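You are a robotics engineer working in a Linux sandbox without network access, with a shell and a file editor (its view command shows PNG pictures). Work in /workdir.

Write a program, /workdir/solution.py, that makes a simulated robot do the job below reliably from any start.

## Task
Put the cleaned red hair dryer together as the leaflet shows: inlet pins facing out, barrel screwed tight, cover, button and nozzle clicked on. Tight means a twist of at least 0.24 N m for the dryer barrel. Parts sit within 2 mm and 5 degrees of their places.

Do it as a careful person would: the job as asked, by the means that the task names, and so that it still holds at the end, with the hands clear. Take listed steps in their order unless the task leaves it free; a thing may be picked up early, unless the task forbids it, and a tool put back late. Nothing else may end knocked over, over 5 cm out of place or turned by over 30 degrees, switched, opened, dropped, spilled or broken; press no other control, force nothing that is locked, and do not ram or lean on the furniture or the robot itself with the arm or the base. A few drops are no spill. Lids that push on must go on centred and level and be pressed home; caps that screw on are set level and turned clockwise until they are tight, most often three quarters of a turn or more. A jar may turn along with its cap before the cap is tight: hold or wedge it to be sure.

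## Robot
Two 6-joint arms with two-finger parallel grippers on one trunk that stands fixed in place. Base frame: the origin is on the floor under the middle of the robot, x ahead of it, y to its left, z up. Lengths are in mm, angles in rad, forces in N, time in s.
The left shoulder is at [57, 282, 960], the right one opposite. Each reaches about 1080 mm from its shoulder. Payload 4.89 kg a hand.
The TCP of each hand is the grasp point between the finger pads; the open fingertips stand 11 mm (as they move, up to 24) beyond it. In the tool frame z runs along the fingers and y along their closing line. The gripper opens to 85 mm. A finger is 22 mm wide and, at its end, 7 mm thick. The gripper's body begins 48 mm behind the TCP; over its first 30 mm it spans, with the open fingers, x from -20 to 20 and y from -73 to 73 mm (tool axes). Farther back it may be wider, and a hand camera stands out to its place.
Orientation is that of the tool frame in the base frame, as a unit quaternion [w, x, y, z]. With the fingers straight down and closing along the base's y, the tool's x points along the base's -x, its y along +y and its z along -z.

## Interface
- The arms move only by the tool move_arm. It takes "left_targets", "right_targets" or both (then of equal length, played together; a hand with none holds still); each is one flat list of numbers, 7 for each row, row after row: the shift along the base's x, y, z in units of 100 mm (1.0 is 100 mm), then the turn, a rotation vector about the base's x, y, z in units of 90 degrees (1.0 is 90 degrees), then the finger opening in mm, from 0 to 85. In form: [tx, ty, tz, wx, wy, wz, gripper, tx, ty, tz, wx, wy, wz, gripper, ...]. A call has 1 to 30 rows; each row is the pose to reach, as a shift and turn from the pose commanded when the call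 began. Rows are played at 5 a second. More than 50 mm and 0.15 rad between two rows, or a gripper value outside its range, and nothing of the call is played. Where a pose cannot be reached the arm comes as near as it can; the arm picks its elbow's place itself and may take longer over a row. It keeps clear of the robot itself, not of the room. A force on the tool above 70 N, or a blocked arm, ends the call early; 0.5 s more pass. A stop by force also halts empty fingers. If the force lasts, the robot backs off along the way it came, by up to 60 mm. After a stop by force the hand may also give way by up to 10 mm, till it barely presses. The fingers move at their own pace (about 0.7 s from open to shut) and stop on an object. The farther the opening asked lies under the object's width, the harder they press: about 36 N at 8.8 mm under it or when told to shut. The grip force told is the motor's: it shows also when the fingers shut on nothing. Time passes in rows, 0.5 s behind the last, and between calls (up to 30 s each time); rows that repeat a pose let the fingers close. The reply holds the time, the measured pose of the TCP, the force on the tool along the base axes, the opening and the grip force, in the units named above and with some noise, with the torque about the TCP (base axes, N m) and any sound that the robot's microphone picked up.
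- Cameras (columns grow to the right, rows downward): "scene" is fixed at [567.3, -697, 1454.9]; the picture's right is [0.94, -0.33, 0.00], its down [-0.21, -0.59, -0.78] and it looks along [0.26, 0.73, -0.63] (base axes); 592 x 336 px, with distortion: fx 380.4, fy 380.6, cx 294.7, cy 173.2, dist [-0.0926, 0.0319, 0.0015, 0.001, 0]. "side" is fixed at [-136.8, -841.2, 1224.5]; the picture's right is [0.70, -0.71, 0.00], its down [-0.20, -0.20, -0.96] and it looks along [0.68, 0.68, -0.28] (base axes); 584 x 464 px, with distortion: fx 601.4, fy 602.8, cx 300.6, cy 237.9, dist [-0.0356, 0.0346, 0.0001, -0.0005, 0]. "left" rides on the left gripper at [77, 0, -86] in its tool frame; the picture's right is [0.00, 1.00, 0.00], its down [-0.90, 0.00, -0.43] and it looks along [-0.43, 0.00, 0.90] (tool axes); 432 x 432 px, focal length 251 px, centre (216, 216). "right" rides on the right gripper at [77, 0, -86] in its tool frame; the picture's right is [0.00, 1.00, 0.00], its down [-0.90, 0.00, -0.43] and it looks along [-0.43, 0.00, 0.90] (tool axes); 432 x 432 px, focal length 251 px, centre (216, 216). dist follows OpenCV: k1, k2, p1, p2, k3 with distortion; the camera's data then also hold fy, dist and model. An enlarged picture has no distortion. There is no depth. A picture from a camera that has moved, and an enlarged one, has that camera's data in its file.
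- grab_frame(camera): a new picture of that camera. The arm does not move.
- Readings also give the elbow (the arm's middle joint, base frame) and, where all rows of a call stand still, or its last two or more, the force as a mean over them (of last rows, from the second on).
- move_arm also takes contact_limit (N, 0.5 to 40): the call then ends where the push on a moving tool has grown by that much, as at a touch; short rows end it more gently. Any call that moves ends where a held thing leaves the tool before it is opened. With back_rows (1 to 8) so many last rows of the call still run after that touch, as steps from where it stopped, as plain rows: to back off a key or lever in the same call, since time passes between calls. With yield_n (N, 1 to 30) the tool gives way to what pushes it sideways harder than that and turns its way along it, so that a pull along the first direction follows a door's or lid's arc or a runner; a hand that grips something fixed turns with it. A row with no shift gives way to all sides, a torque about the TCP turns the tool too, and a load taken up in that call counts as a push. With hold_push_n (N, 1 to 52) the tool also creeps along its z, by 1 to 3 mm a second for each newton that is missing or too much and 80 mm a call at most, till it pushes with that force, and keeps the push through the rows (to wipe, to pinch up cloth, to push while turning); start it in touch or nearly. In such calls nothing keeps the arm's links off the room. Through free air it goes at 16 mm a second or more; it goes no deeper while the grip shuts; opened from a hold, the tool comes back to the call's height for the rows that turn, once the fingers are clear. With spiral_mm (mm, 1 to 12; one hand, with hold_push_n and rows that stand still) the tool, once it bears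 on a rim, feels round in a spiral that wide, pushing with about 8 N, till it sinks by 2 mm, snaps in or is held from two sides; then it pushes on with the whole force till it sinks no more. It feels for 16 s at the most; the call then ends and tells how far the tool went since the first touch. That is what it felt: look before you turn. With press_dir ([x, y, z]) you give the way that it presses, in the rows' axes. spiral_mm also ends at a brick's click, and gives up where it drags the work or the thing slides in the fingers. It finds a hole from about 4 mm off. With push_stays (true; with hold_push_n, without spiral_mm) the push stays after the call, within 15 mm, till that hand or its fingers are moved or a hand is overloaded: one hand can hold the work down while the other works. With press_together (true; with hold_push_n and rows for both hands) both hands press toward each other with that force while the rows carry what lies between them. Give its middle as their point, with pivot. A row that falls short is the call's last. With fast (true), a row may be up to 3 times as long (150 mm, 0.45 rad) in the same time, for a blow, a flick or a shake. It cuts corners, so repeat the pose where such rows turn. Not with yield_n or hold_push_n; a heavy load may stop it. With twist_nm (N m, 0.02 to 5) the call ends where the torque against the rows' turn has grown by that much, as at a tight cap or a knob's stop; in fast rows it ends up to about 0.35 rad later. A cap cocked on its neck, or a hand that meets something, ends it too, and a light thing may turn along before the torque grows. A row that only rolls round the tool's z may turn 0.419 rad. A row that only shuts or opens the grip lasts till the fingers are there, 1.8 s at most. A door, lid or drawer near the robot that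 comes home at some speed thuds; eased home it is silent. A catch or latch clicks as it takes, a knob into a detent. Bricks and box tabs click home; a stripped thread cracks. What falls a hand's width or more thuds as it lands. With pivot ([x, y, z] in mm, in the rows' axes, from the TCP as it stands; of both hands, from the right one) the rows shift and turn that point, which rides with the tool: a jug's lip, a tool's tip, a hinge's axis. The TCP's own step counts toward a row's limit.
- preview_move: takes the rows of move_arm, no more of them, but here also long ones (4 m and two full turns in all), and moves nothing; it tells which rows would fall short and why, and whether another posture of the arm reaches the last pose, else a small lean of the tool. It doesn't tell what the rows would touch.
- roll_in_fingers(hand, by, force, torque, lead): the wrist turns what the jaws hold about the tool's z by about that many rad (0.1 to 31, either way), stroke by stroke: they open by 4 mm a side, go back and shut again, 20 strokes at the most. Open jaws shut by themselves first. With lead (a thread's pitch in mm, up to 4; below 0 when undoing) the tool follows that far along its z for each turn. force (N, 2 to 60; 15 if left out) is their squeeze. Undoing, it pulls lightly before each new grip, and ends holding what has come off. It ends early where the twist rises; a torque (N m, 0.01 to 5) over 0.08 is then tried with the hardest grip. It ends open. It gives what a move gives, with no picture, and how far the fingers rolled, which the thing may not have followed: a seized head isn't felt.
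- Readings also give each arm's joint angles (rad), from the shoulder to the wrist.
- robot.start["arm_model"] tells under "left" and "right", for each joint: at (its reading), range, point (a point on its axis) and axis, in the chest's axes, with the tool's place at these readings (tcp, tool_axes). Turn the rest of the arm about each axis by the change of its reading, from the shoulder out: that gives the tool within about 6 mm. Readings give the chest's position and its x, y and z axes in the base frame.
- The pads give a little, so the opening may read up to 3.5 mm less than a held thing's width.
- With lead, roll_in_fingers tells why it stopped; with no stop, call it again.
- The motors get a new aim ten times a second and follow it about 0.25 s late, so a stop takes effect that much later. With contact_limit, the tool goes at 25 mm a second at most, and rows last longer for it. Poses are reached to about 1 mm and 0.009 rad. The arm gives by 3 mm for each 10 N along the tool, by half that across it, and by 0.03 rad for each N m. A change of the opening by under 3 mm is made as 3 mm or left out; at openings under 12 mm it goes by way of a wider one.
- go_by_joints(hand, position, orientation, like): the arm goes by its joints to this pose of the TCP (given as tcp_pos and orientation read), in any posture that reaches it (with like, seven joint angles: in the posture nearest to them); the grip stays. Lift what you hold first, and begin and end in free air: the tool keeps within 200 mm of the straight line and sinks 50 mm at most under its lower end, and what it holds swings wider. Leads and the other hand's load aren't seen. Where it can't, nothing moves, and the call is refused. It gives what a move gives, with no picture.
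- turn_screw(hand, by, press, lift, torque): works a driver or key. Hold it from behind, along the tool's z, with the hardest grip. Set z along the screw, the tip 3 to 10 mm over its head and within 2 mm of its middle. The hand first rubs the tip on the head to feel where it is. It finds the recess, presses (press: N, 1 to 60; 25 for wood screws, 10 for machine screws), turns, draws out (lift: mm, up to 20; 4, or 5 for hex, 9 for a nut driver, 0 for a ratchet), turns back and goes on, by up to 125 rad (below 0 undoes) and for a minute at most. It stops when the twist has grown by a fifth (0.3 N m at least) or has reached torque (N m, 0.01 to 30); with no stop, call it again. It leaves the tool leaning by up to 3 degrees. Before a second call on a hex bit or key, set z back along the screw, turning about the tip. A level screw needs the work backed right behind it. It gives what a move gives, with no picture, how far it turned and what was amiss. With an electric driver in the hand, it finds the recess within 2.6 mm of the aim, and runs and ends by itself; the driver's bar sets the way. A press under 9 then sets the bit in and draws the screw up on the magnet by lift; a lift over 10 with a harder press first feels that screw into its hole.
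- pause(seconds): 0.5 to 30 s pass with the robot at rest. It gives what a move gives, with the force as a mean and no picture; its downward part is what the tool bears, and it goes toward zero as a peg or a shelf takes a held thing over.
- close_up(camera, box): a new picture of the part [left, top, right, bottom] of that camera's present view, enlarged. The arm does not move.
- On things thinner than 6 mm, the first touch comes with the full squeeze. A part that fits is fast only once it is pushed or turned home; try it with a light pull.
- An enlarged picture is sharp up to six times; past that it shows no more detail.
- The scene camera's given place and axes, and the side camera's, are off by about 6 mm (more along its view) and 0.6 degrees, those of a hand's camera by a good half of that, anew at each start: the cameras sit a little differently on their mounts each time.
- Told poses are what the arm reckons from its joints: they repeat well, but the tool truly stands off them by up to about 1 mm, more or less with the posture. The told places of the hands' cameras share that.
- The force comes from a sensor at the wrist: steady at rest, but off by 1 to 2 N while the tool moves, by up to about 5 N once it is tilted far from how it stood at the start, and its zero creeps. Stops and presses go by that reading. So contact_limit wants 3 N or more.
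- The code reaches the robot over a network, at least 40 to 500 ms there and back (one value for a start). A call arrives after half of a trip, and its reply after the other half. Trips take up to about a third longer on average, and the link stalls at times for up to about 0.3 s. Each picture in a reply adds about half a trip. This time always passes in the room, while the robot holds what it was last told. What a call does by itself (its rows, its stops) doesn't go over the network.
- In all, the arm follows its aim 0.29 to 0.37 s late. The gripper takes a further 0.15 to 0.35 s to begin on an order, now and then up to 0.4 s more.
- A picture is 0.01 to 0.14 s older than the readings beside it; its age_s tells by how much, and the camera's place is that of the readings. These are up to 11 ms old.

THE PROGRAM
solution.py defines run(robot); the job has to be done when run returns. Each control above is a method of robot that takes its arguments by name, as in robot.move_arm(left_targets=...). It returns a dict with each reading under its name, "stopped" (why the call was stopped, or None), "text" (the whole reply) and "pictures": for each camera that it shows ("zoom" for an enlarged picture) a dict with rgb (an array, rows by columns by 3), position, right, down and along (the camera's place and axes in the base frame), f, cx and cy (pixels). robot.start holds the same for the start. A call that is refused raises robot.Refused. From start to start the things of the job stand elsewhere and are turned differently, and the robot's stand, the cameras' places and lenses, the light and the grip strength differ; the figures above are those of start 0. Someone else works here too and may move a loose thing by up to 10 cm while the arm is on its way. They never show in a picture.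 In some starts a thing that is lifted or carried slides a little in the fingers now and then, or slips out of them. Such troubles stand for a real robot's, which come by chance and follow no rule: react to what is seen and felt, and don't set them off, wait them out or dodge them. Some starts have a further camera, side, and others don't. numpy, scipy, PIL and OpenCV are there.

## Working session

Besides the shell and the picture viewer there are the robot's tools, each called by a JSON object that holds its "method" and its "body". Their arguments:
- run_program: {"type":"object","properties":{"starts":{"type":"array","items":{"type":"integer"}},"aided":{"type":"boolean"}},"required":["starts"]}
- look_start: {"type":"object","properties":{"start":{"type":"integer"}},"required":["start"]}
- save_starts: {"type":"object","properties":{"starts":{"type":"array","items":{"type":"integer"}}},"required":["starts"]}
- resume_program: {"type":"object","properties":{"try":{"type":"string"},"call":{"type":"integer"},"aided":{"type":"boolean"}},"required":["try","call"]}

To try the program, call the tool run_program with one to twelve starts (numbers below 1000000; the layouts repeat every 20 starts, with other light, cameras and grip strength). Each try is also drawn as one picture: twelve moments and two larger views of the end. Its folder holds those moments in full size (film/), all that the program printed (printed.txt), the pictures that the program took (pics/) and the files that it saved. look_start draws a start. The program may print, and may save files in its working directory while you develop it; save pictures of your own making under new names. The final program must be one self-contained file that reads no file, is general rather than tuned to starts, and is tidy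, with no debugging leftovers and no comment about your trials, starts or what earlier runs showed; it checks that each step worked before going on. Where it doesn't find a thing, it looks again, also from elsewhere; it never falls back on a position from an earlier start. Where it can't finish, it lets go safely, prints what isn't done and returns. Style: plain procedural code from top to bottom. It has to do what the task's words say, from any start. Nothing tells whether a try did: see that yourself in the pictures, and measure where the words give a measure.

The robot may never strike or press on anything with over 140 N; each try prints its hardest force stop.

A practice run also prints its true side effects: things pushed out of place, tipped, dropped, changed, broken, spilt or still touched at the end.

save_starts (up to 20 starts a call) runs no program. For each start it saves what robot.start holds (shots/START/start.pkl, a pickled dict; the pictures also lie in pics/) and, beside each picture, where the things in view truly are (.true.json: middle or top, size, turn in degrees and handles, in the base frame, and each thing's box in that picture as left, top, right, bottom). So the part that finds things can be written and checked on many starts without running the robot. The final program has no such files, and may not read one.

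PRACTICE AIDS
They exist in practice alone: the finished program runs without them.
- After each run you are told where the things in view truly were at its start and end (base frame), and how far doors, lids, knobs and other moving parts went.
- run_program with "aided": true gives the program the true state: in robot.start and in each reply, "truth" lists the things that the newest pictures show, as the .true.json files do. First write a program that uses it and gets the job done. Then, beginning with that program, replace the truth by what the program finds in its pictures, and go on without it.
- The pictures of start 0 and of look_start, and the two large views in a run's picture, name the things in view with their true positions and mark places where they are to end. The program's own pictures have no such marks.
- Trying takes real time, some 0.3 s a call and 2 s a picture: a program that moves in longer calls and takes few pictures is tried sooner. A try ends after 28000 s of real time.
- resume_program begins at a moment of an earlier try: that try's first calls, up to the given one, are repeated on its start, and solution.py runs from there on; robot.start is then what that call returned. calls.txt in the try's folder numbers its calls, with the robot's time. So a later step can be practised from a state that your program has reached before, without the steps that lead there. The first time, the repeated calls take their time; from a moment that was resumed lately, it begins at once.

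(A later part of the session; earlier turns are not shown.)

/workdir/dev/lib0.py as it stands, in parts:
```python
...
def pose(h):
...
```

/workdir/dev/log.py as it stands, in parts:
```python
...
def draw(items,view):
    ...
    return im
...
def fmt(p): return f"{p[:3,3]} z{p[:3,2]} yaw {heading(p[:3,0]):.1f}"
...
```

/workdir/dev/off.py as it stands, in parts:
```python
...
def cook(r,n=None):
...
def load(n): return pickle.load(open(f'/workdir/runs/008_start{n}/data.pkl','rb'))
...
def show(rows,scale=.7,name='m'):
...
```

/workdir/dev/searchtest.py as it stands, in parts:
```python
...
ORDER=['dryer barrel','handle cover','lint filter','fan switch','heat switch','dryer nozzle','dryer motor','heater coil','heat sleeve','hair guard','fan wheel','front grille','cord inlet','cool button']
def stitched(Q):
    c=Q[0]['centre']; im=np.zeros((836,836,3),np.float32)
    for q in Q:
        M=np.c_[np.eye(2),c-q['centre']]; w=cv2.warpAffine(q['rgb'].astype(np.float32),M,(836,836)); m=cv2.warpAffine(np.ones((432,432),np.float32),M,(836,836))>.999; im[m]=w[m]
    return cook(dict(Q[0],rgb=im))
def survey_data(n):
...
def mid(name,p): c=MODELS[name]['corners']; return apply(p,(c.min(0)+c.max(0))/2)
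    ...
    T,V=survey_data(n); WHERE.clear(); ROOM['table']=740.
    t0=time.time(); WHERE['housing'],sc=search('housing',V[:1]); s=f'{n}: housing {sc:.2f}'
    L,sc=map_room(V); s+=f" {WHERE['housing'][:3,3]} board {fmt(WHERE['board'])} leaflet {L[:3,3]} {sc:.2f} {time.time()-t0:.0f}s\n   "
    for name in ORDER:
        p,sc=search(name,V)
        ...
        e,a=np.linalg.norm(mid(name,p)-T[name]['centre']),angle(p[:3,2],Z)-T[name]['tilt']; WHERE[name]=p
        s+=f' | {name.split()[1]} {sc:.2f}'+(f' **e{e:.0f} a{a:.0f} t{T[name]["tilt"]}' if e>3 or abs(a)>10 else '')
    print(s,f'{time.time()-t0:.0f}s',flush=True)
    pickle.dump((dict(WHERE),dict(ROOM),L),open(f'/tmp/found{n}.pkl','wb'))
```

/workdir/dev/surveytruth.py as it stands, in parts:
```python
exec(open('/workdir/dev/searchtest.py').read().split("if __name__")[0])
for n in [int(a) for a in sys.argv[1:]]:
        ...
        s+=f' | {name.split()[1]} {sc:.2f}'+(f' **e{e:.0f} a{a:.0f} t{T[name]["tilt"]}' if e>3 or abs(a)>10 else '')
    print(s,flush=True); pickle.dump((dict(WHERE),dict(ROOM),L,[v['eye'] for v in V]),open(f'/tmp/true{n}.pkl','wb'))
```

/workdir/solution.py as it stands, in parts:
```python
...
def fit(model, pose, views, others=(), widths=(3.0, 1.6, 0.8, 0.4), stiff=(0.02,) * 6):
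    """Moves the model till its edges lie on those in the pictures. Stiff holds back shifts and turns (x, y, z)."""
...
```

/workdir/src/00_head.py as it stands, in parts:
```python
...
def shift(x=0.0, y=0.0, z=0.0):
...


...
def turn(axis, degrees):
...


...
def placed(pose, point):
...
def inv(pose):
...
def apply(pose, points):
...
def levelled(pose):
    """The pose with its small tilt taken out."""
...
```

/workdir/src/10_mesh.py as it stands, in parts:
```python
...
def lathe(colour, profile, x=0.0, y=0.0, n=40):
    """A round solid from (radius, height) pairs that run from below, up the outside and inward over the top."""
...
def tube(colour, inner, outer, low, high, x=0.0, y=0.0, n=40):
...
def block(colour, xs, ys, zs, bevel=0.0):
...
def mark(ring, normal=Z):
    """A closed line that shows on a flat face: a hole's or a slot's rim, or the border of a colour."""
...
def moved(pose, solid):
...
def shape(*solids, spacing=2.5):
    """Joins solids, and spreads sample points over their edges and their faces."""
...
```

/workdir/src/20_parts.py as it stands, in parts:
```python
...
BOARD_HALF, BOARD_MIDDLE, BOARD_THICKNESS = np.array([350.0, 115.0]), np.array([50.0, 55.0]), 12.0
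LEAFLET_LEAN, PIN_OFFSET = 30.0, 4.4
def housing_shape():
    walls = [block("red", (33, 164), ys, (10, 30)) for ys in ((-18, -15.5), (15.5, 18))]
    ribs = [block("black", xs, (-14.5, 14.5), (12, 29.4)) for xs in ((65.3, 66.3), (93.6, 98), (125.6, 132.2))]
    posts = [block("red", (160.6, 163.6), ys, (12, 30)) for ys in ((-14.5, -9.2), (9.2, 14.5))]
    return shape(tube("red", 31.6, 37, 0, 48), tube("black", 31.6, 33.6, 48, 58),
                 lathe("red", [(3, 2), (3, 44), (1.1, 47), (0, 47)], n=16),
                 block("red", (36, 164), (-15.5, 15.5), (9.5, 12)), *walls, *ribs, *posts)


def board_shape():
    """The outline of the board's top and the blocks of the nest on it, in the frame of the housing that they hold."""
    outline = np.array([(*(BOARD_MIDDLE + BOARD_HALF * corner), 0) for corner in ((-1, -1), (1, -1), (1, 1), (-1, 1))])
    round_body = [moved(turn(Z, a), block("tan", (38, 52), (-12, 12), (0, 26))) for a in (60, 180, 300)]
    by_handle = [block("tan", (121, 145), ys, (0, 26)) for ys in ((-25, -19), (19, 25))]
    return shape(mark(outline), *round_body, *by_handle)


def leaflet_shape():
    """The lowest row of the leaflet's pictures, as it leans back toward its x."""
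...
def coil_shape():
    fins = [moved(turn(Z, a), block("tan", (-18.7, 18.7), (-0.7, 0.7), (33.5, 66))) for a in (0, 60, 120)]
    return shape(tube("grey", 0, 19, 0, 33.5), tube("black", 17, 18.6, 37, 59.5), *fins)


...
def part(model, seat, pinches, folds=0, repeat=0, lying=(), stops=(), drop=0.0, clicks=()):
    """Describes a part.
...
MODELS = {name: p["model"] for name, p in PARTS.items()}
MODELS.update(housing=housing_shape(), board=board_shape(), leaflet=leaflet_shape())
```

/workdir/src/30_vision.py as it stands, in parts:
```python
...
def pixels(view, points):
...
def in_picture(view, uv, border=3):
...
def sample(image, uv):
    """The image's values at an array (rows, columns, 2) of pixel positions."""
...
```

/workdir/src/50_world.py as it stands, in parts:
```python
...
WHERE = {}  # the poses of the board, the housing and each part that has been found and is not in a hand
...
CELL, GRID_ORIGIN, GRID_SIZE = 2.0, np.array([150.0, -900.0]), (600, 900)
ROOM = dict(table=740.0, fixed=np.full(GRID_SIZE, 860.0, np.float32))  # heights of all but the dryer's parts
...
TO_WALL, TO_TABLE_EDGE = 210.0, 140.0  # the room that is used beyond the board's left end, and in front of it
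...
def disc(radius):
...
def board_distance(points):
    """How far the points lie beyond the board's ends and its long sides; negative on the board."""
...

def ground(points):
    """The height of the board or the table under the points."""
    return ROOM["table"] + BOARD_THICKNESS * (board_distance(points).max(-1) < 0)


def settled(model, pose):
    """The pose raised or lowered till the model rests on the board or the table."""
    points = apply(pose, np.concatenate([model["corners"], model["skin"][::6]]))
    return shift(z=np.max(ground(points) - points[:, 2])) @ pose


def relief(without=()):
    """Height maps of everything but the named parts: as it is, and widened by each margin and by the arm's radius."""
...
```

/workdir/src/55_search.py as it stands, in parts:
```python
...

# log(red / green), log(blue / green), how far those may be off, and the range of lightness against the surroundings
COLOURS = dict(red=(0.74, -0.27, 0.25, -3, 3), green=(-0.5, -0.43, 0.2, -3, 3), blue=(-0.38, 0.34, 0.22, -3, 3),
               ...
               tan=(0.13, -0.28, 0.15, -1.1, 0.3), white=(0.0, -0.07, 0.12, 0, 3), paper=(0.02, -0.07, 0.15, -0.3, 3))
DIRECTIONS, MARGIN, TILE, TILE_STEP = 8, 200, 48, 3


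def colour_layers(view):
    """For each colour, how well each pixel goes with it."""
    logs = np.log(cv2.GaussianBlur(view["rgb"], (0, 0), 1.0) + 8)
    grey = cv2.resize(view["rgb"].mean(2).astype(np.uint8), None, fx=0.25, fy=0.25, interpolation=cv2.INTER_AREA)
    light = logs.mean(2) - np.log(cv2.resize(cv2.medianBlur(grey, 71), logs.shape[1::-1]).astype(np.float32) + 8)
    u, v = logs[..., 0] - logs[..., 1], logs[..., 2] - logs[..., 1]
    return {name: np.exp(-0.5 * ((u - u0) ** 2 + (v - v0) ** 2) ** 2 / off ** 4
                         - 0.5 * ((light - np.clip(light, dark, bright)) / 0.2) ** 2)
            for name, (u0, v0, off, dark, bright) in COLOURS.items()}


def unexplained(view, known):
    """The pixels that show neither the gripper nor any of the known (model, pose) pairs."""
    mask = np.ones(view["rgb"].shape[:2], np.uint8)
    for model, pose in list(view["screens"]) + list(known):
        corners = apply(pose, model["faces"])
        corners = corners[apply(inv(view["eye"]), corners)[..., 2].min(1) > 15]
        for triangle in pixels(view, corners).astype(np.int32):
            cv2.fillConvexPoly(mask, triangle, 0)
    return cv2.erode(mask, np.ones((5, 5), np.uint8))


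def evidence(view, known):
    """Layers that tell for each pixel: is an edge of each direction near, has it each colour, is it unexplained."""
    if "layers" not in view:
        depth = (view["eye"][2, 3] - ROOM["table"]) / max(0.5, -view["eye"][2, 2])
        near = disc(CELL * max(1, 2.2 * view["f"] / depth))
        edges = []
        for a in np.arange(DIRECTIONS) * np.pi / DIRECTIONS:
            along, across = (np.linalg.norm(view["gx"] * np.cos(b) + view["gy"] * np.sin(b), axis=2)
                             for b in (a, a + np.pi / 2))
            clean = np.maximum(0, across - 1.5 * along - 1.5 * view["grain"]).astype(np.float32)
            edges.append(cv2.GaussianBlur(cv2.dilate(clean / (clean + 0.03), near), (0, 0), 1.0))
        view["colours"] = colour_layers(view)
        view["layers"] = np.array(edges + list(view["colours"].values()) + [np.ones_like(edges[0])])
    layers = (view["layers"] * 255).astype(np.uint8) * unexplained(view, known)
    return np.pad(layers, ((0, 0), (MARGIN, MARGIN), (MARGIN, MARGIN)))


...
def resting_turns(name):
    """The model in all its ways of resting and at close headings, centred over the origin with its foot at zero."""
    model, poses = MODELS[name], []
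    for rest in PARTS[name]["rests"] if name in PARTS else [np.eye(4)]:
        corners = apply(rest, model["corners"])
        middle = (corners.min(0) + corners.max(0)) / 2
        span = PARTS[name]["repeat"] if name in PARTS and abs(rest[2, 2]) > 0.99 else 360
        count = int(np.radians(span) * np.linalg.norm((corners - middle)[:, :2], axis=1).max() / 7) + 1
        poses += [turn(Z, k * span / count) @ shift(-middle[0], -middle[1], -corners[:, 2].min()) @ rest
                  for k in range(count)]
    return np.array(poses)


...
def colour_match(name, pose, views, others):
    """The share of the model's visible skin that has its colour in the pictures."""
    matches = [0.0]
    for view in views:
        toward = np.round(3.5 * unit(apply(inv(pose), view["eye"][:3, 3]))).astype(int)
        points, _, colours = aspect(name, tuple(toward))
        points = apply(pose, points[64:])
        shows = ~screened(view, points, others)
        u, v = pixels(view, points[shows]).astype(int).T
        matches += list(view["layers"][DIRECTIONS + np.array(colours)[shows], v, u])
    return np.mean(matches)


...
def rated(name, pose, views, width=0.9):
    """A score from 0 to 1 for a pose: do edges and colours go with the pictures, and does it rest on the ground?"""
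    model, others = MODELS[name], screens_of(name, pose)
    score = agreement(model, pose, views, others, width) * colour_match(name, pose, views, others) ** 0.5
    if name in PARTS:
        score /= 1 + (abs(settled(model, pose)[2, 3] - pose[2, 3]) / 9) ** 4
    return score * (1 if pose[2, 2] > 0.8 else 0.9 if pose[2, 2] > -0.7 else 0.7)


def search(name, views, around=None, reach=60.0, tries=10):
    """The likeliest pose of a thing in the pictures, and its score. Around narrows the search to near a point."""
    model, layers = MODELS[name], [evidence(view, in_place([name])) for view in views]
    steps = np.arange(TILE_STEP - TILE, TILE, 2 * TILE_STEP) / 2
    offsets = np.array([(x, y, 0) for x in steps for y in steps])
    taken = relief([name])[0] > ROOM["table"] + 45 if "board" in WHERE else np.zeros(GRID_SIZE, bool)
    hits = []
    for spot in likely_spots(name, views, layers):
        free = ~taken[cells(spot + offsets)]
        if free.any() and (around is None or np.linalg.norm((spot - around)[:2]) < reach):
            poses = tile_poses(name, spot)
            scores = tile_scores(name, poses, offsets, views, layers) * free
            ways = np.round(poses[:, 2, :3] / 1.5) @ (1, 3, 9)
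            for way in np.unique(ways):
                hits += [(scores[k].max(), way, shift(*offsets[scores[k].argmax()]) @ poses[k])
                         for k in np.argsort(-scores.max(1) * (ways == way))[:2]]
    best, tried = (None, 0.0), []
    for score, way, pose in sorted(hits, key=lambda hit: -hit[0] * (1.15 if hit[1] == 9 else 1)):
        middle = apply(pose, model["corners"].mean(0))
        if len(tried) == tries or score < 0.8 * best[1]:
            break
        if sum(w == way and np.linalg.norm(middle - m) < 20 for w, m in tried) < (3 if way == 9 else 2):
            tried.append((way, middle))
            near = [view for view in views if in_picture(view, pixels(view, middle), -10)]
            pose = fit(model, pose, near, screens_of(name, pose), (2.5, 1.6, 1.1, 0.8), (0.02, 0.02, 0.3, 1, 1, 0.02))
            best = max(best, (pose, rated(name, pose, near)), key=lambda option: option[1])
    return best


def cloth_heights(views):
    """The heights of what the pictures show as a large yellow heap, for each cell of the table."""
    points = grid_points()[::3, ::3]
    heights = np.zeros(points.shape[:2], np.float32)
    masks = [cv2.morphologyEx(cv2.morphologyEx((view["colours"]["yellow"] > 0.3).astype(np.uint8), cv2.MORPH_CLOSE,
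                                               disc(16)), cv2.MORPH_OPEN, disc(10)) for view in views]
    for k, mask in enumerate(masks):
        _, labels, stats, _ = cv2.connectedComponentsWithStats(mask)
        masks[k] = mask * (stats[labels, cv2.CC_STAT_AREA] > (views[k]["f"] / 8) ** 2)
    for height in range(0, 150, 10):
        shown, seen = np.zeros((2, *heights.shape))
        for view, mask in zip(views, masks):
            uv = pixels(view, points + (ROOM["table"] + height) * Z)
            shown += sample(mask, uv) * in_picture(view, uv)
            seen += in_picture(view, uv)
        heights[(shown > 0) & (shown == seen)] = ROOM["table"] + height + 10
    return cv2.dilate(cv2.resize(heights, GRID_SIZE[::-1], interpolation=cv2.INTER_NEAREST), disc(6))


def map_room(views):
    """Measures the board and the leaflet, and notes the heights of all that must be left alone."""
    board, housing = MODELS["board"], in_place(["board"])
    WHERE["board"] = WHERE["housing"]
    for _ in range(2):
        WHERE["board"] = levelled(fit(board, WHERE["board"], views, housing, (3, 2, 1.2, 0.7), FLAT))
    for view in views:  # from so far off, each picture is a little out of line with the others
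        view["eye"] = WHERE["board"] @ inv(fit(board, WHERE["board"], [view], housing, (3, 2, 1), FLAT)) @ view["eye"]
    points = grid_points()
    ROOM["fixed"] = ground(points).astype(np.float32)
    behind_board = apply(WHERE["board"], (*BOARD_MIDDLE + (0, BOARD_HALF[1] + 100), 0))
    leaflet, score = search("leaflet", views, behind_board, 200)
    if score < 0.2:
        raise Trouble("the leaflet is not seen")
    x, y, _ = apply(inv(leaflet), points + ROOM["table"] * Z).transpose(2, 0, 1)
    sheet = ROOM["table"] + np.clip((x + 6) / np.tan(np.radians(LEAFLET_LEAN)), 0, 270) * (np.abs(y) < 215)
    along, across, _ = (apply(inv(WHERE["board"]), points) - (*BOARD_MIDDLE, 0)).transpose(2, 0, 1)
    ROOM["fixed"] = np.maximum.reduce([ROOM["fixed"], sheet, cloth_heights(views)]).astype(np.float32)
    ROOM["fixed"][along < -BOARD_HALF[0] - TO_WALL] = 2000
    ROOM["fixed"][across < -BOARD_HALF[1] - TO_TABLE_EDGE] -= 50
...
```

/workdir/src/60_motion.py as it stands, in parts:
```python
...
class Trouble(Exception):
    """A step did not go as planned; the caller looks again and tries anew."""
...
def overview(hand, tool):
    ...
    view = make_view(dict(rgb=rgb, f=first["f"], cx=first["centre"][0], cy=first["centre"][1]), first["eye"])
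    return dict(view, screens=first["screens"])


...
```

```bash
cd /workdir && python3 - <<'EOF'
s=open('src/55_search.py').read()
a=s.index("# log(red / green)"); b=s.index("DIRECTIONS, MARGIN")
s=s[:a]+'''# log(red / green) and log(blue / green), each with how far it may be off, and the lightness against the surroundings
COLOURS = dict(red=(0.76, 0.25, -0.32, 0.22, -3, 3), green=(-0.47, 0.2, -0.44, 0.2, -3, 3),
               blue=(-0.33, 0.22, 0.27, 0.25, -3, 3), yellow=(0.23, 0.18, -1.02, 0.35, -3, 3),
               black=(0.06, 0.16, -0.14, 0.25, -3, -0.6), grey=(0.06, 0.14, -0.14, 0.2, -0.9, -0.1),
               tan=(0.16, 0.13, -0.29, 0.16, -1.0, -0.35), white=(0.03, 0.11, -0.07, 0.13, 0.05, 3),
               paper=(0.02, 0.15, -0.07, 0.15, -0.3, 3))
'''+s[b:]
s=s.replace('''    return {name: np.exp(-0.5 * ((u - u0) ** 2 + (v - v0) ** 2) ** 2 / off ** 4
                         - 0.5 * ((light - np.clip(light, dark, bright)) / 0.2) ** 2)
            for name, (u0, v0, off, dark, bright) in COLOURS.items()}
''','''    return {name: np.exp(-0.5 * (((u - u0) / du) ** 2 + ((v - v0) / dv) ** 2) ** 2
                         - 0.5 * ((light - np.clip(light, dark, bright)) / 0.2) ** 2)
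            for name, (u0, du, v0, dv, dark, bright) in COLOURS.items()}


def cloth_mask(yellow, pixel):
    """The pixels of yellow patches too large to be a part; pixel is the size of one on the table."""
    mask = cv2.morphologyEx((yellow > 0.3).astype(np.uint8), cv2.MORPH_CLOSE, disc(9 / pixel))
    _, labels, stats, _ = cv2.connectedComponentsWithStats(cv2.morphologyEx(mask, cv2.MORPH_OPEN, disc(6 / pixel)))
    return ((labels > 0) & (stats[labels, cv2.CC_STAT_AREA] > (60 / pixel) ** 2)).astype(np.uint8)
''')
s=s.replace('''    mask = np.ones(view["rgb"].shape[:2], np.uint8)
''','''    mask = 1 - view["cloth"]
''').replace("neither the gripper nor any of","neither the gripper, nor the cloth, nor any of")
s=s.replace('''        depth = (view["eye"][2, 3] - ROOM["table"]) / max(0.5, -view["eye"][2, 2])
        near = disc(CELL * max(1, 2.2 * view["f"] / depth))
''','''        pixel = (view["eye"][2, 3] - ROOM["table"]) / max(0.5, -view["eye"][2, 2]) / view["f"]
        near = disc(CELL * max(1, 2.2 / pixel))
''')
s=s.replace('''        view["colours"] = colour_layers(view)
        view["layers"] = np.array(edges + list(view["colours"].values()) + [np.ones_like(edges[0])])
    layers = (view["layers"] * 255).astype(np.uint8) * unexplained(view, known)
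    return np.pad(layers, ((0, 0), (MARGIN, MARGIN), (MARGIN, MARGIN)))
''','''        colours = colour_layers(view)
        view["cloth"] = cloth_mask(colours["yellow"], pixel)
        view["layers"] = (255 * np.array(edges + list(colours.values()) + [np.ones_like(edges[0])])).astype(np.uint8)
    return np.pad(view["layers"] * unexplained(view, known), ((0, 0), (MARGIN, MARGIN), (MARGIN, MARGIN)))
''')
s=s.replace("    return np.mean(matches)\n","    return np.mean(matches) / 255\n")
a=s.index("    masks = [cv2.morphologyEx(cv2"); b=s.index("    for height in range(0, 150, 10)")
s=s[:a]+s[b:]
s=s.replace('''        for view, mask in zip(views, masks):
            uv = pixels(view, points + (ROOM["table"] + height) * Z)
            shown += sample(mask, uv) * in_picture(view, uv)''','''        for view in views:
            uv = pixels(view, points + (ROOM["table"] + height) * Z)
            shown += sample(view["cloth"], uv) * in_picture(view, uv)''')
a=s.index('    leaflet, score = search("leaflet"')
s=s[:a]+'''    sheet, score = search("leaflet", views, behind_board, 200)
    if score < 0.2:
        raise Trouble("the leaflet is not seen")
    WHERE["sheet"] = sheet
    along, across, _ = (apply(inv(WHERE["board"]), points) - (*BOARD_MIDDLE, 0)).transpose(2, 0, 1)
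    ROOM["fixed"] = np.maximum(ROOM["fixed"], cloth_heights(views))
    ROOM["fixed"][along < -BOARD_HALF[0] - TO_WALL] = 2000
    ROOM["fixed"][across < -BOARD_HALF[1] - TO_TABLE_EDGE] -= 50
'''
open('src/55_search.py','w').write(s)
s=open('src/20_parts.py').read()
s=s.replace('tube("black", 17, 18.6, 37, 59.5)','tube("tan", 17, 18.6, 37, 59.5)')
s=s.replace('''MODELS.update(housing=housing_shape(), board=board_shape(), leaflet=leaflet_shape())''','''MODELS.update(housing=housing_shape(), board=board_shape(), leaflet=leaflet_shape(),
              sheet=shape(moved(turn(Y, LEAFLET_LEAN), block("paper", (0, 3), (-212, 212), (-6, 297))), spacing=20))''')
open('src/20_parts.py','w').write(s)
s=open('src/60_motion.py').read()
s=s.replace('''    return dict(view, screens=first["screens"])''','''    seam = slice(len(rgb) // 2 - 3, len(rgb) // 2 + 3)  # each quarter has an exposure of its own
    view["gx"][:, seam] = view["gy"][seam] = 0
    return dict(view, screens=first["screens"])''')
open('src/60_motion.py','w').write(s)
s=open('dev/searchtest.py').read()
s=s.replace("    return cook(dict(Q[0],rgb=im))","    v=cook(dict(Q[0],rgb=im)); k=int(round((c-Q[3]['centre'])[0])); v['gx'][:,k-3:k+3]=v['gy'][k-3:k+3]=0\n    return v")
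a=s.index("    t0=time.time()"); b=s.index("    for name in ORDER")
s=s[:a]+'''    t0=time.time(); h,sc=search('housing',V[:1]); h=placed(levelled(h),(*h[:2,3],751.6)); WHERE['housing']=levelled(fit(MODELS['housing'],h,V,widths=(3,2,1.2,.7),stiff=FLAT))
    map_room(V); s=f'{n}: housing {sc:.2f}'
'''+s[b:].replace(",L),open",",[v['eye'] for v in V]),open")
open('dev/searchtest.py','w').write(s)
EOF
cat > dev/both.sh <<'EOF'
#!/bin/bash
cd /workdir; (OMP_NUM_THREADS=1 python3 $1 100 101 102 104 105 > /tmp/a.txt 2>&1 & OMP_NUM_THREADS=1 python3 $1 107 108 113 115 118 > /tmp/b.txt 2>&1; wait); cat /tmp/a.txt /tmp/b.txt
EOF
chmod +x dev/both.sh; dev/both.sh dev/searchtest.py
```

```text
100: housing 0.53 | barrel 0.50 | cover 0.74 | filter 0.68 **e3 a0 t0 | switch 0.48 | switch 0.63 | nozzle 0.66 | motor 0.54 | coil 0.50 | sleeve 0.71 **e4 a0 t0 | guard 0.57 **e5 a1 t0 | wheel 0.53 **e4 a3 t15 | grille 0.62 | inlet 0.76 | button 0.58 **e3 a10 t0 52s
101: housing 0.49 | barrel 0.49 | cover 0.65 | filter 0.66 | switch 0.34 **e4 a4 t0 | switch 0.54 | nozzle 0.59 | motor 0.55 | coil 0.47 | sleeve 0.65 | guard 0.42 **e281 a4 t0 | wheel 0.49 | grille 0.54 | inlet 0.63 | button 0.46 41s
102: housing 0.36 | barrel 0.45 | cover 0.66 | filter 0.58 | switch 0.59 | switch 0.63 | nozzle 0.62 | motor 0.52 | coil 0.41 | sleeve 0.57 **e3 a0 t0 | guard 0.42 | wheel 0.46 | grille 0.56 | inlet 0.69 | button 0.50 37s
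104: housing 0.53 | barrel 0.50 **e3 a0 t0 | cover 0.52 | filter 0.73 | switch 0.54 | switch 0.57 | nozzle 0.65 | motor 0.57 | coil 0.55 | sleeve 0.66 **e3 a0 t0 | guard 0.58 **e3 a2 t0 | wheel 0.50 | grille 0.58 | inlet 0.74 | button 0.38 **e703 a-13 t88 41s
105: housing 0.51 | barrel 0.51 **e4 a-0 t98 | cover 0.42 | filter 0.69 | switch 0.54 | switch 0.58 | nozzle 0.68 | motor 0.58 | coil 0.51 | sleeve 0.72 **e3 a0 t0 | guard 0.60 **e4 a5 t17 | wheel 0.54 **e4 a0 t18 | grille 0.60 | inlet 0.69 | button 0.57 44s
107: housing 0.39 | barrel 0.51 **e3 a1 t98 | cover 0.63 | filter 0.63 | switch 0.46 | switch 0.46 | nozzle 0.62 | motor 0.56 | coil 0.51 | sleeve 0.66 | guard 0.51 | wheel 0.58 | grille 0.55 | inlet 0.68 | button 0.40 54s
108: housing 0.58 | barrel 0.49 | cover 0.68 | filter 0.11 | switch 0.52 | switch 0.63 | nozzle 0.69 | motor 0.57 | coil 0.54 | sleeve 0.65 **e4 a0 t0 | guard 0.52 **e4 a9 t0 | wheel 0.62 | grille 0.61 | inlet 0.72 | button 0.58 39s
113: housing 0.36 | barrel 0.48 **e4 a1 t0 | cover 0.51 **e6 a-1 t21 | filter 0.67 | switch 0.58 **e4 a2 t0 | switch 0.60 **e4 a1 t0 | nozzle 0.59 **e4 a0 t0 | motor 0.52 | coil 0.49 | sleeve 0.63 **e4 a0 t0 | guard 0.47 | wheel 0.50 | grille 0.58 | inlet 0.66 **e4 a2 t0 | button 0.49 **e3 a6 t0 47s
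115: housing 0.39 | barrel 0.50 **e3 a-0 t98 | cover 0.74 | filter 0.57 **e6 a1 t0 | switch 0.59 | switch 0.52 **e3 a2 t90 | nozzle 0.71 | motor 0.47 **e8 a1 t0 | coil 0.46 | sleeve 0.70 **e3 a0 t0 | guard 0.53 | wheel 0.58 **e12 a2 t0 | grille 0.60 | inlet 0.78 | button 0.57 49s
118: housing 0.53 | barrel 0.53 | cover 0.61 | filter 0.73 | switch 0.63 | switch 0.36 | nozzle 0.63 | motor 0.59 | coil 0.52 | sleeve 0.71 | guard 0.68 | wheel 0.53 | grille 0.64 | inlet 0.69 | button 0.56 42s
```

```bash
cd /workdir && cat > /tmp/v2.py <<'EOF'
exec(open('/workdir/dev/searchtest.py').read().split("if __name__")[0])
rows=[]
for n,name in ((101,'hair guard'),(104,'cool button'),(108,'lint filter'),(115,'fan wheel')):
    T,V=survey_data(n); W,R,E=pickle.load(open(f'/tmp/found{n}.pkl','rb')); WHERE.clear(); WHERE.update(W); ROOM.update(R)
    for v,e in zip(V,E): v['eye']=e; evidence(v,[])
    row=[]
    print(n,name,fmt(W[name]),T[name]['centre'])
    for c in (np.array(T[name]['centre']),mid(name,W[name])):
        vs=sorted([v for v in V if in_picture(v,pixels(v,c))],key=lambda v:abs(v['eye'][1,3]-c[1]))[:3]
        for v in (vs*3)[:3]:
            im=np.pad(draw([(MODELS[name],W[name])],v),((80,80),(80,80),(0,0))); u,w=pixels(v,c).astype(int); row.append(im[w:w+160,u:u+160])
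    rows.append(row)
show(rows,1.5)
EOF
python3 /tmp/v2.py
```

```text
101 hair guard [794.95 128.69 751.75] z[-0.04  0.05  1.  ] yaw 3.0 [767.0, 409.0, 757.0]
104 cool button [965.26 357.33 750.62] z[-0.25  0.93  0.25] yaw 97.2 [774.0, -314.0, 747.0]
108 lint filter [698.62 161.49 737.52] z[-0.02 -0.01  1.  ] yaw 2.0 [700.0, 162.0, 747.0]
115 fan wheel [860.72 400.52 749.11] z[0.02 0.02 1.  ] yaw -3.0 [868.0, 404.0, 750.0]
```

View /workdir/pics/m.png

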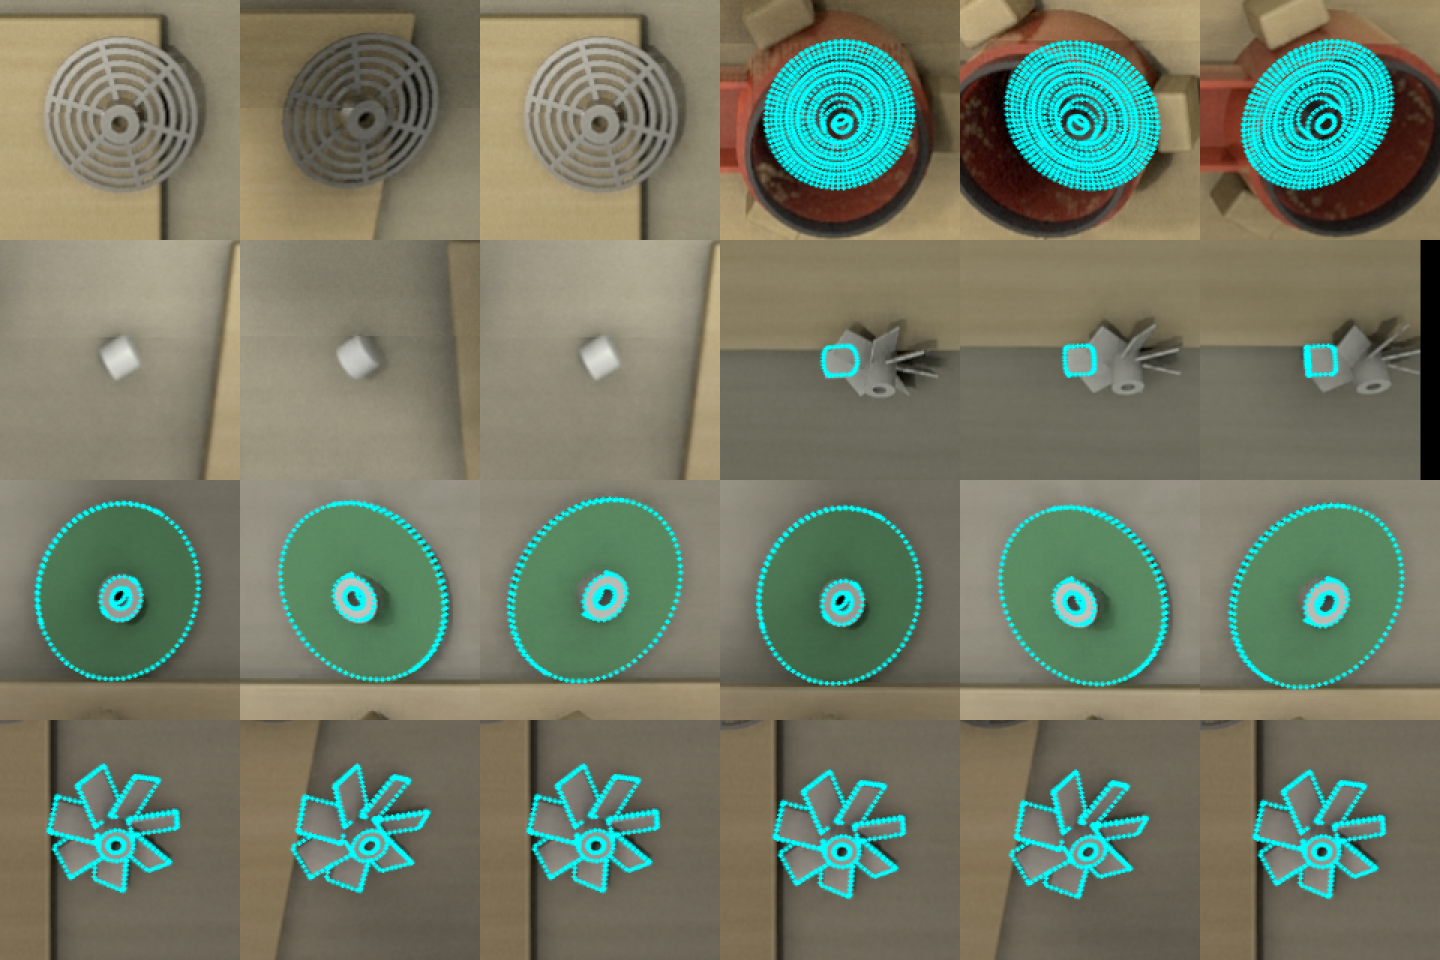

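```bash
cd /workdir && python3 - <<'EOF'
s=open('src/20_parts.py').read()
s=s.replace('''lathe("red", [(3, 2), (3, 44), (1.1, 47), (0, 47)], n=16),''','''lathe("red", [(3, 2), (3, 44), (1.1, 47), (0, 47)], n=16), lathe("grey", [(32, 3), (0, 3)]),''')
s=s.replace('''    return shape(mark(outline), *round_body, *by_handle)''','''    foot = mark(outline - BOARD_THICKNESS * Z, np.array([-Y, X, Y, -X]))
    return shape(mark(outline), foot, *round_body, *by_handle)''').replace("The outline of the board's top and","The board's outline and")
open('src/20_parts.py','w').write(s)
s=open('src/50_world.py').read()
s=s.replace('''def ground(points):
    """The height of the board or the table under the points."""
    return ROOM["table"] + BOARD_THICKNESS * (board_distance(points).max(-1) < 0)


def settled(model, pose):
    """The pose raised or lowered till the model rests on the board or the table."""
    points = apply(pose, np.concatenate([model["corners"], model["skin"][::6]]))
    return shift(z=np.max(ground(points) - points[:, 2])) @ pose
''','''def ground(points, grown=0.0):
    """The height of the board or the table under the points."""
    return ROOM["table"] + BOARD_THICKNESS * (board_distance(points).max(-1) < grown)


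def settled(model, pose, grown=0.0):
    """The pose raised or lowered till the model rests on the board or the table."""
    points = apply(pose, np.concatenate([model["corners"], model["skin"][::6]]))
    return shift(z=np.max(ground(points, grown) - points[:, 2])) @ pose


def off_ground(model, pose):
    """How far the model floats or is sunk, allowing for doubt about where the board ends."""
    low, high = (settled(model, pose, grown)[2, 3] for grown in (-4, 4))
    return abs(pose[2, 3] - np.clip(pose[2, 3], low, high))
''')
open('src/50_world.py','w').write(s)
s=open('src/55_search.py').read()
s=s.replace('''(abs(settled(model, pose)[2, 3] - pose[2, 3]) / 9) ** 4''','''(off_ground(model, pose) / 8) ** 4''')
s=s.replace('''        count = int(np.radians(span) * np.linalg.norm((corners - middle)[:, :2], axis=1).max() / 7) + 1''','''        count = int(np.radians(span) * max(20, np.linalg.norm((corners - middle)[:, :2], axis=1).max()) / 7) + 1''')
s=s.replace("(0.02, 0.02, 0.3, 1, 1, 0.02))","(0.02, 0.02, 8, 3, 3, 0.02))")
s=s.replace('''    WHERE["board"] = WHERE["housing"]
    for _ in range(2):
        WHERE["board"] = levelled(fit(board, WHERE["board"], views, housing, (3, 2, 1.2, 0.7), FLAT))
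''','''    WHERE["board"] = placed(levelled(fit(board, WHERE["housing"], views, housing, (3, 3, 2, 1.2, 0.7), FLAT)),
                            WHERE["housing"][:3, 3])
''')
open('src/55_search.py','w').write(s)
s=open('dev/searchtest.py').read()
s=s.replace("    map_room(V);","    c=T['dryer housing']['centre']; WHERE['housing'][:2,3]=c[0],c[1]+63.7; map_room(V);")
s=s.replace("if e>3 or","if e>4.5 or")
open('dev/searchtest.py','w').write(s)
EOF
dev/both.sh dev/searchtest.py
```

```text
100: housing 0.59 | barrel 0.49 | cover 0.74 | filter 0.72 | switch 0.50 | switch 0.63 | nozzle 0.65 | motor 0.54 | coil 0.50 | sleeve 0.66 | guard 0.60 | wheel 0.53 | grille 0.63 | inlet 0.76 | button 0.56 43s
101: housing 0.45 | barrel 0.50 | cover 0.64 | filter 0.71 | switch 0.50 **e5 a1 t0 | switch 0.51 | nozzle 0.55 | motor 0.57 | coil 0.47 | sleeve 0.64 | guard 0.64 | wheel 0.48 | grille 0.53 | inlet 0.58 | button 0.45 38s
102: housing 0.44 | barrel 0.44 | cover 0.74 | filter 0.60 | switch 0.63 | switch 0.66 | nozzle 0.68 | motor 0.53 | coil 0.40 | sleeve 0.55 | guard 0.50 | wheel 0.48 | grille 0.56 | inlet 0.73 | button 0.54 36s
104: housing 0.46 | barrel 0.51 | cover 0.58 | filter 0.70 | switch 0.55 | switch 0.62 | nozzle 0.64 | motor 0.61 | coil 0.56 | sleeve 0.69 | guard 0.55 | wheel 0.53 | grille 0.60 | inlet 0.67 **e1 a13 t0 | button 0.41 **e700 a-2 t88 48s
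105: housing 0.47 | barrel 0.53 | cover 0.42 | filter 0.68 | switch 0.52 | switch 0.57 | nozzle 0.66 | motor 0.58 | coil 0.50 | sleeve 0.73 | guard 0.68 | wheel 0.53 | grille 0.60 | inlet 0.68 | button 0.57 39s
107: housing 0.31 | barrel 0.52 | cover 0.65 | filter 0.72 | switch 0.52 | switch 0.49 | nozzle 0.66 | motor 0.58 | coil 0.50 | sleeve 0.66 | guard 0.49 | wheel 0.62 | grille 0.54 | inlet 0.72 | button 0.43 49s
108: housing 0.59 | barrel 0.48 | cover 0.69 | filter 0.67 | switch 0.48 | switch 0.62 | nozzle 0.71 | motor 0.59 | coil 0.54 | sleeve 0.67 | guard 0.63 | wheel 0.62 | grille 0.59 | inlet 0.73 | button 0.54 40s
113: housing 0.44 | barrel 0.45 | cover 0.54 | filter 0.66 | switch 0.59 | switch 0.60 | nozzle 0.59 | motor 0.55 | coil 0.48 | sleeve 0.58 **e5 a1 t0 | guard 0.46 | wheel 0.56 | grille 0.57 | inlet 0.66 | button 0.48 44s
115: housing 0.52 | barrel 0.51 | cover 0.74 | filter 0.68 | switch 0.58 | switch 0.54 | nozzle 0.72 | motor 0.61 | coil 0.53 | sleeve 0.69 | guard 0.58 | wheel 0.62 | grille 0.61 | inlet 0.80 | button 0.57 43s
118: housing 0.51 | barrel 0.50 | cover 0.63 | filter 0.67 | switch 0.64 | switch 0.36 | nozzle 0.64 | motor 0.57 | coil 0.51 | sleeve 0.68 | guard 0.60 | wheel 0.53 | grille 0.64 | inlet 0.70 | button 0.63 47s
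```

```bash
cd /workdir && cat > /tmp/v3.py <<'EOF'
exec(open('/workdir/dev/searchtest.py').read().split("if __name__")[0])
rows=[]
for n,name in ((104,'cool button'),):
    T,V=survey_data(n); W,R,E=pickle.load(open(f'/tmp/found{n}.pkl','rb')); WHERE.clear(); WHERE.update(W); ROOM.update(R)
    for v,e in zip(V,E): v['eye']=e; evidence(v,[])
    row=[]
    print(n,name,fmt(W[name]),T[name]['centre'],fmt(W['fan wheel']))
    c=mid(name,W[name])
    vs=sorted([v for v in V if in_picture(v,pixels(v,c))],key=lambda v:abs(v['eye'][1,3]-c[1]))[:3]
    for v in (vs*3)[:3]:
        im=np.pad(draw([(MODELS[name],W[name]),(MODELS['fan wheel'],W['fan wheel'])],v),((80,80),(80,80),(0,0))); u,w=pixels(v,c).astype(int); row.append(im[w:w+160,u:u+160])
    rows.append(row)
    p,sc=search(name,V,np.array(T[name]['centre']),40); print(fmt(p),sc)
show(rows,2)
Hs=[]
for n in (100,101,104,115):
    W,R,E=pickle.load(open(f'/tmp/found{n}.pkl','rb')); WHERE.clear(); WHERE.update(W); ROOM.update(R)
    h=np.clip((relief()[0][150:500,100:850]-730)*1.7,0,255).astype(np.uint8); Hs.append(cv2.applyColorMap(h,cv2.COLORMAP_JET))
cv2.imwrite('pics/h.png',np.vstack([np.hstack(Hs[:2]),np.hstack(Hs[2:])]))
EOF
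python3 /tmp/v3.py
```

```text
104 cool button [964.96 353.99 755.7 ] z[-0.09  0.99  0.07] yaw 96.9 [774.0, -314.0, 747.0] [962.66 381.88 749.89] z[ 0.43 -0.04  0.9 ] yaw 18.4
[ 771.2  -311.5   746.01] z[ 0.03 -0.38  0.92] yaw 4.0 0.34793228876784066
```

View /workdir/pics/m.png

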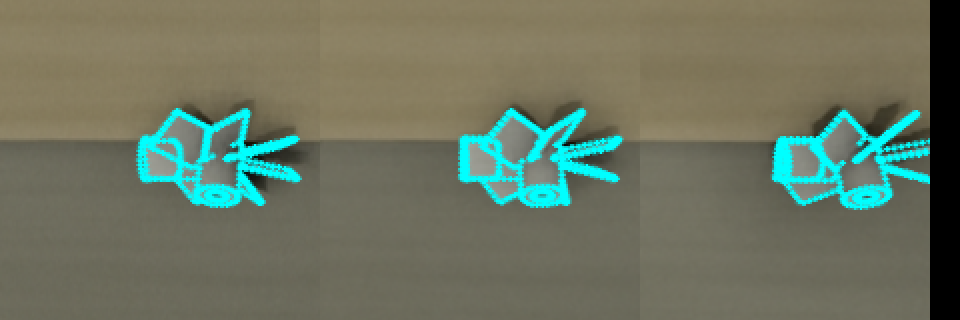

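View /workdir/pics/h.png

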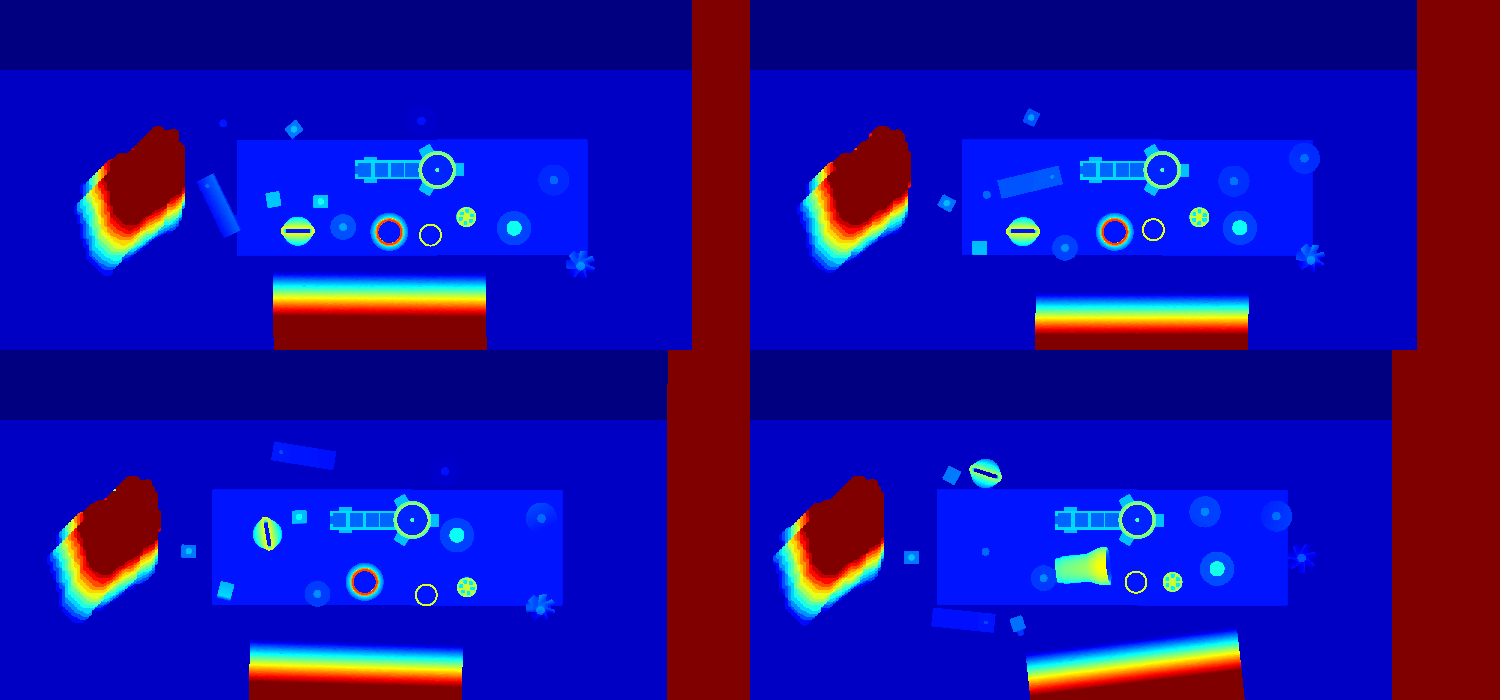

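```bash
cd /workdir && python3 - <<'EOF'
s=open('src/55_search.py').read()
s=s.replace('''def colour_layers(view):
    """For each colour, how well each pixel goes with it."""
    logs = np.log(cv2.GaussianBlur(view["rgb"], (0, 0), 1.0) + 8)
    grey = cv2.resize(view["rgb"].mean(2).astype(np.uint8), None, fx=0.25, fy=0.25, interpolation=cv2.INTER_AREA)
''','''def colour_layers(view, pixel):
    """For each colour, how well each pixel goes with it; pixel is the size of one on the table."""
    logs, scale = np.log(cv2.GaussianBlur(view["rgb"], (0, 0), 1.0) + 8), min(1.0, pixel / 2.5)
    grey = cv2.resize(view["rgb"].mean(2).astype(np.uint8), None, fx=scale, fy=scale, interpolation=cv2.INTER_AREA)
''').replace('too large to be a part; pixel is the size of one on the table.','too large to be a part.').replace("colours = colour_layers(view)","colours = colour_layers(view, pixel)")
s=s.replace('''    return np.pad(view["layers"] * unexplained(view, known), ((0, 0), (MARGIN, MARGIN), (MARGIN, MARGIN)))''','''    view["unexplained"] = unexplained(view, known)
    return np.pad(view["layers"] * view["unexplained"], ((0, 0), (MARGIN, MARGIN), (MARGIN, MARGIN)))''')
s=s.replace('''        matches += list(view["layers"][DIRECTIONS + np.array(colours)[shows], v, u])''','''        matches += list(view["layers"][DIRECTIONS + np.array(colours)[shows], v, u] * (0.3 + 0.7 * view["unexplained"][v, u]))''')
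s=s.replace('''    """The share of the model's visible skin that has its colour in the pictures."""''','''    """The share of the model's visible skin that has its colour in the pictures, and is not taken by other things."""''')
open('src/55_search.py','w').write(s)
EOF
python3 - <<'EOF'
exec(open('/workdir/dev/off.py').read())
T,D=load(7); print(D.keys()); print(T['cool button']); print([ (k,type(v)) for k,v in D['cool button'][0].items()])
rows=[[],[],[],[]]
for n in (7,5,11,3):
    T,D=load(n)
    for name,r in (('cool button',0),('cord inlet',1)):
        for v in D[name]: rows[r+2*(n in (11,3))].append(draw([],cook(v,n)))
show(rows,.6)
EOF
```

```text
dict_keys(['survey', 'fingers left', 'housing left', 'fingers right', 'housing right', 'cool button', 'fan switch', 'dryer nozzle', 'cord inlet', 'handle cover', 'heat switch', 'front grille', 'dryer barrel', 'heat sleeve', 'heater coil', 'lint filter', 'dryer motor', 'hair guard', 'fan wheel'])
{'name': 'cool button', 'centre': [797.0, -370.0, 747.0], 'size': [14.0, 14.0, 12.0], 'yaw': -15.0, 'tilt': 90, 'foot_top_z': [739.0, 755.0]}
[('hand', <class 'str'>), ('told', <class 'numpy.ndarray'>), ('f', <class 'float'>), ('centre', <class 'numpy.ndarray'>), ('rgb', <class 'numpy.ndarray'>), ('grain', <class 'float'>), ('tool', <class 'numpy.ndarray'>), ('width', <class 'float'>)]
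```

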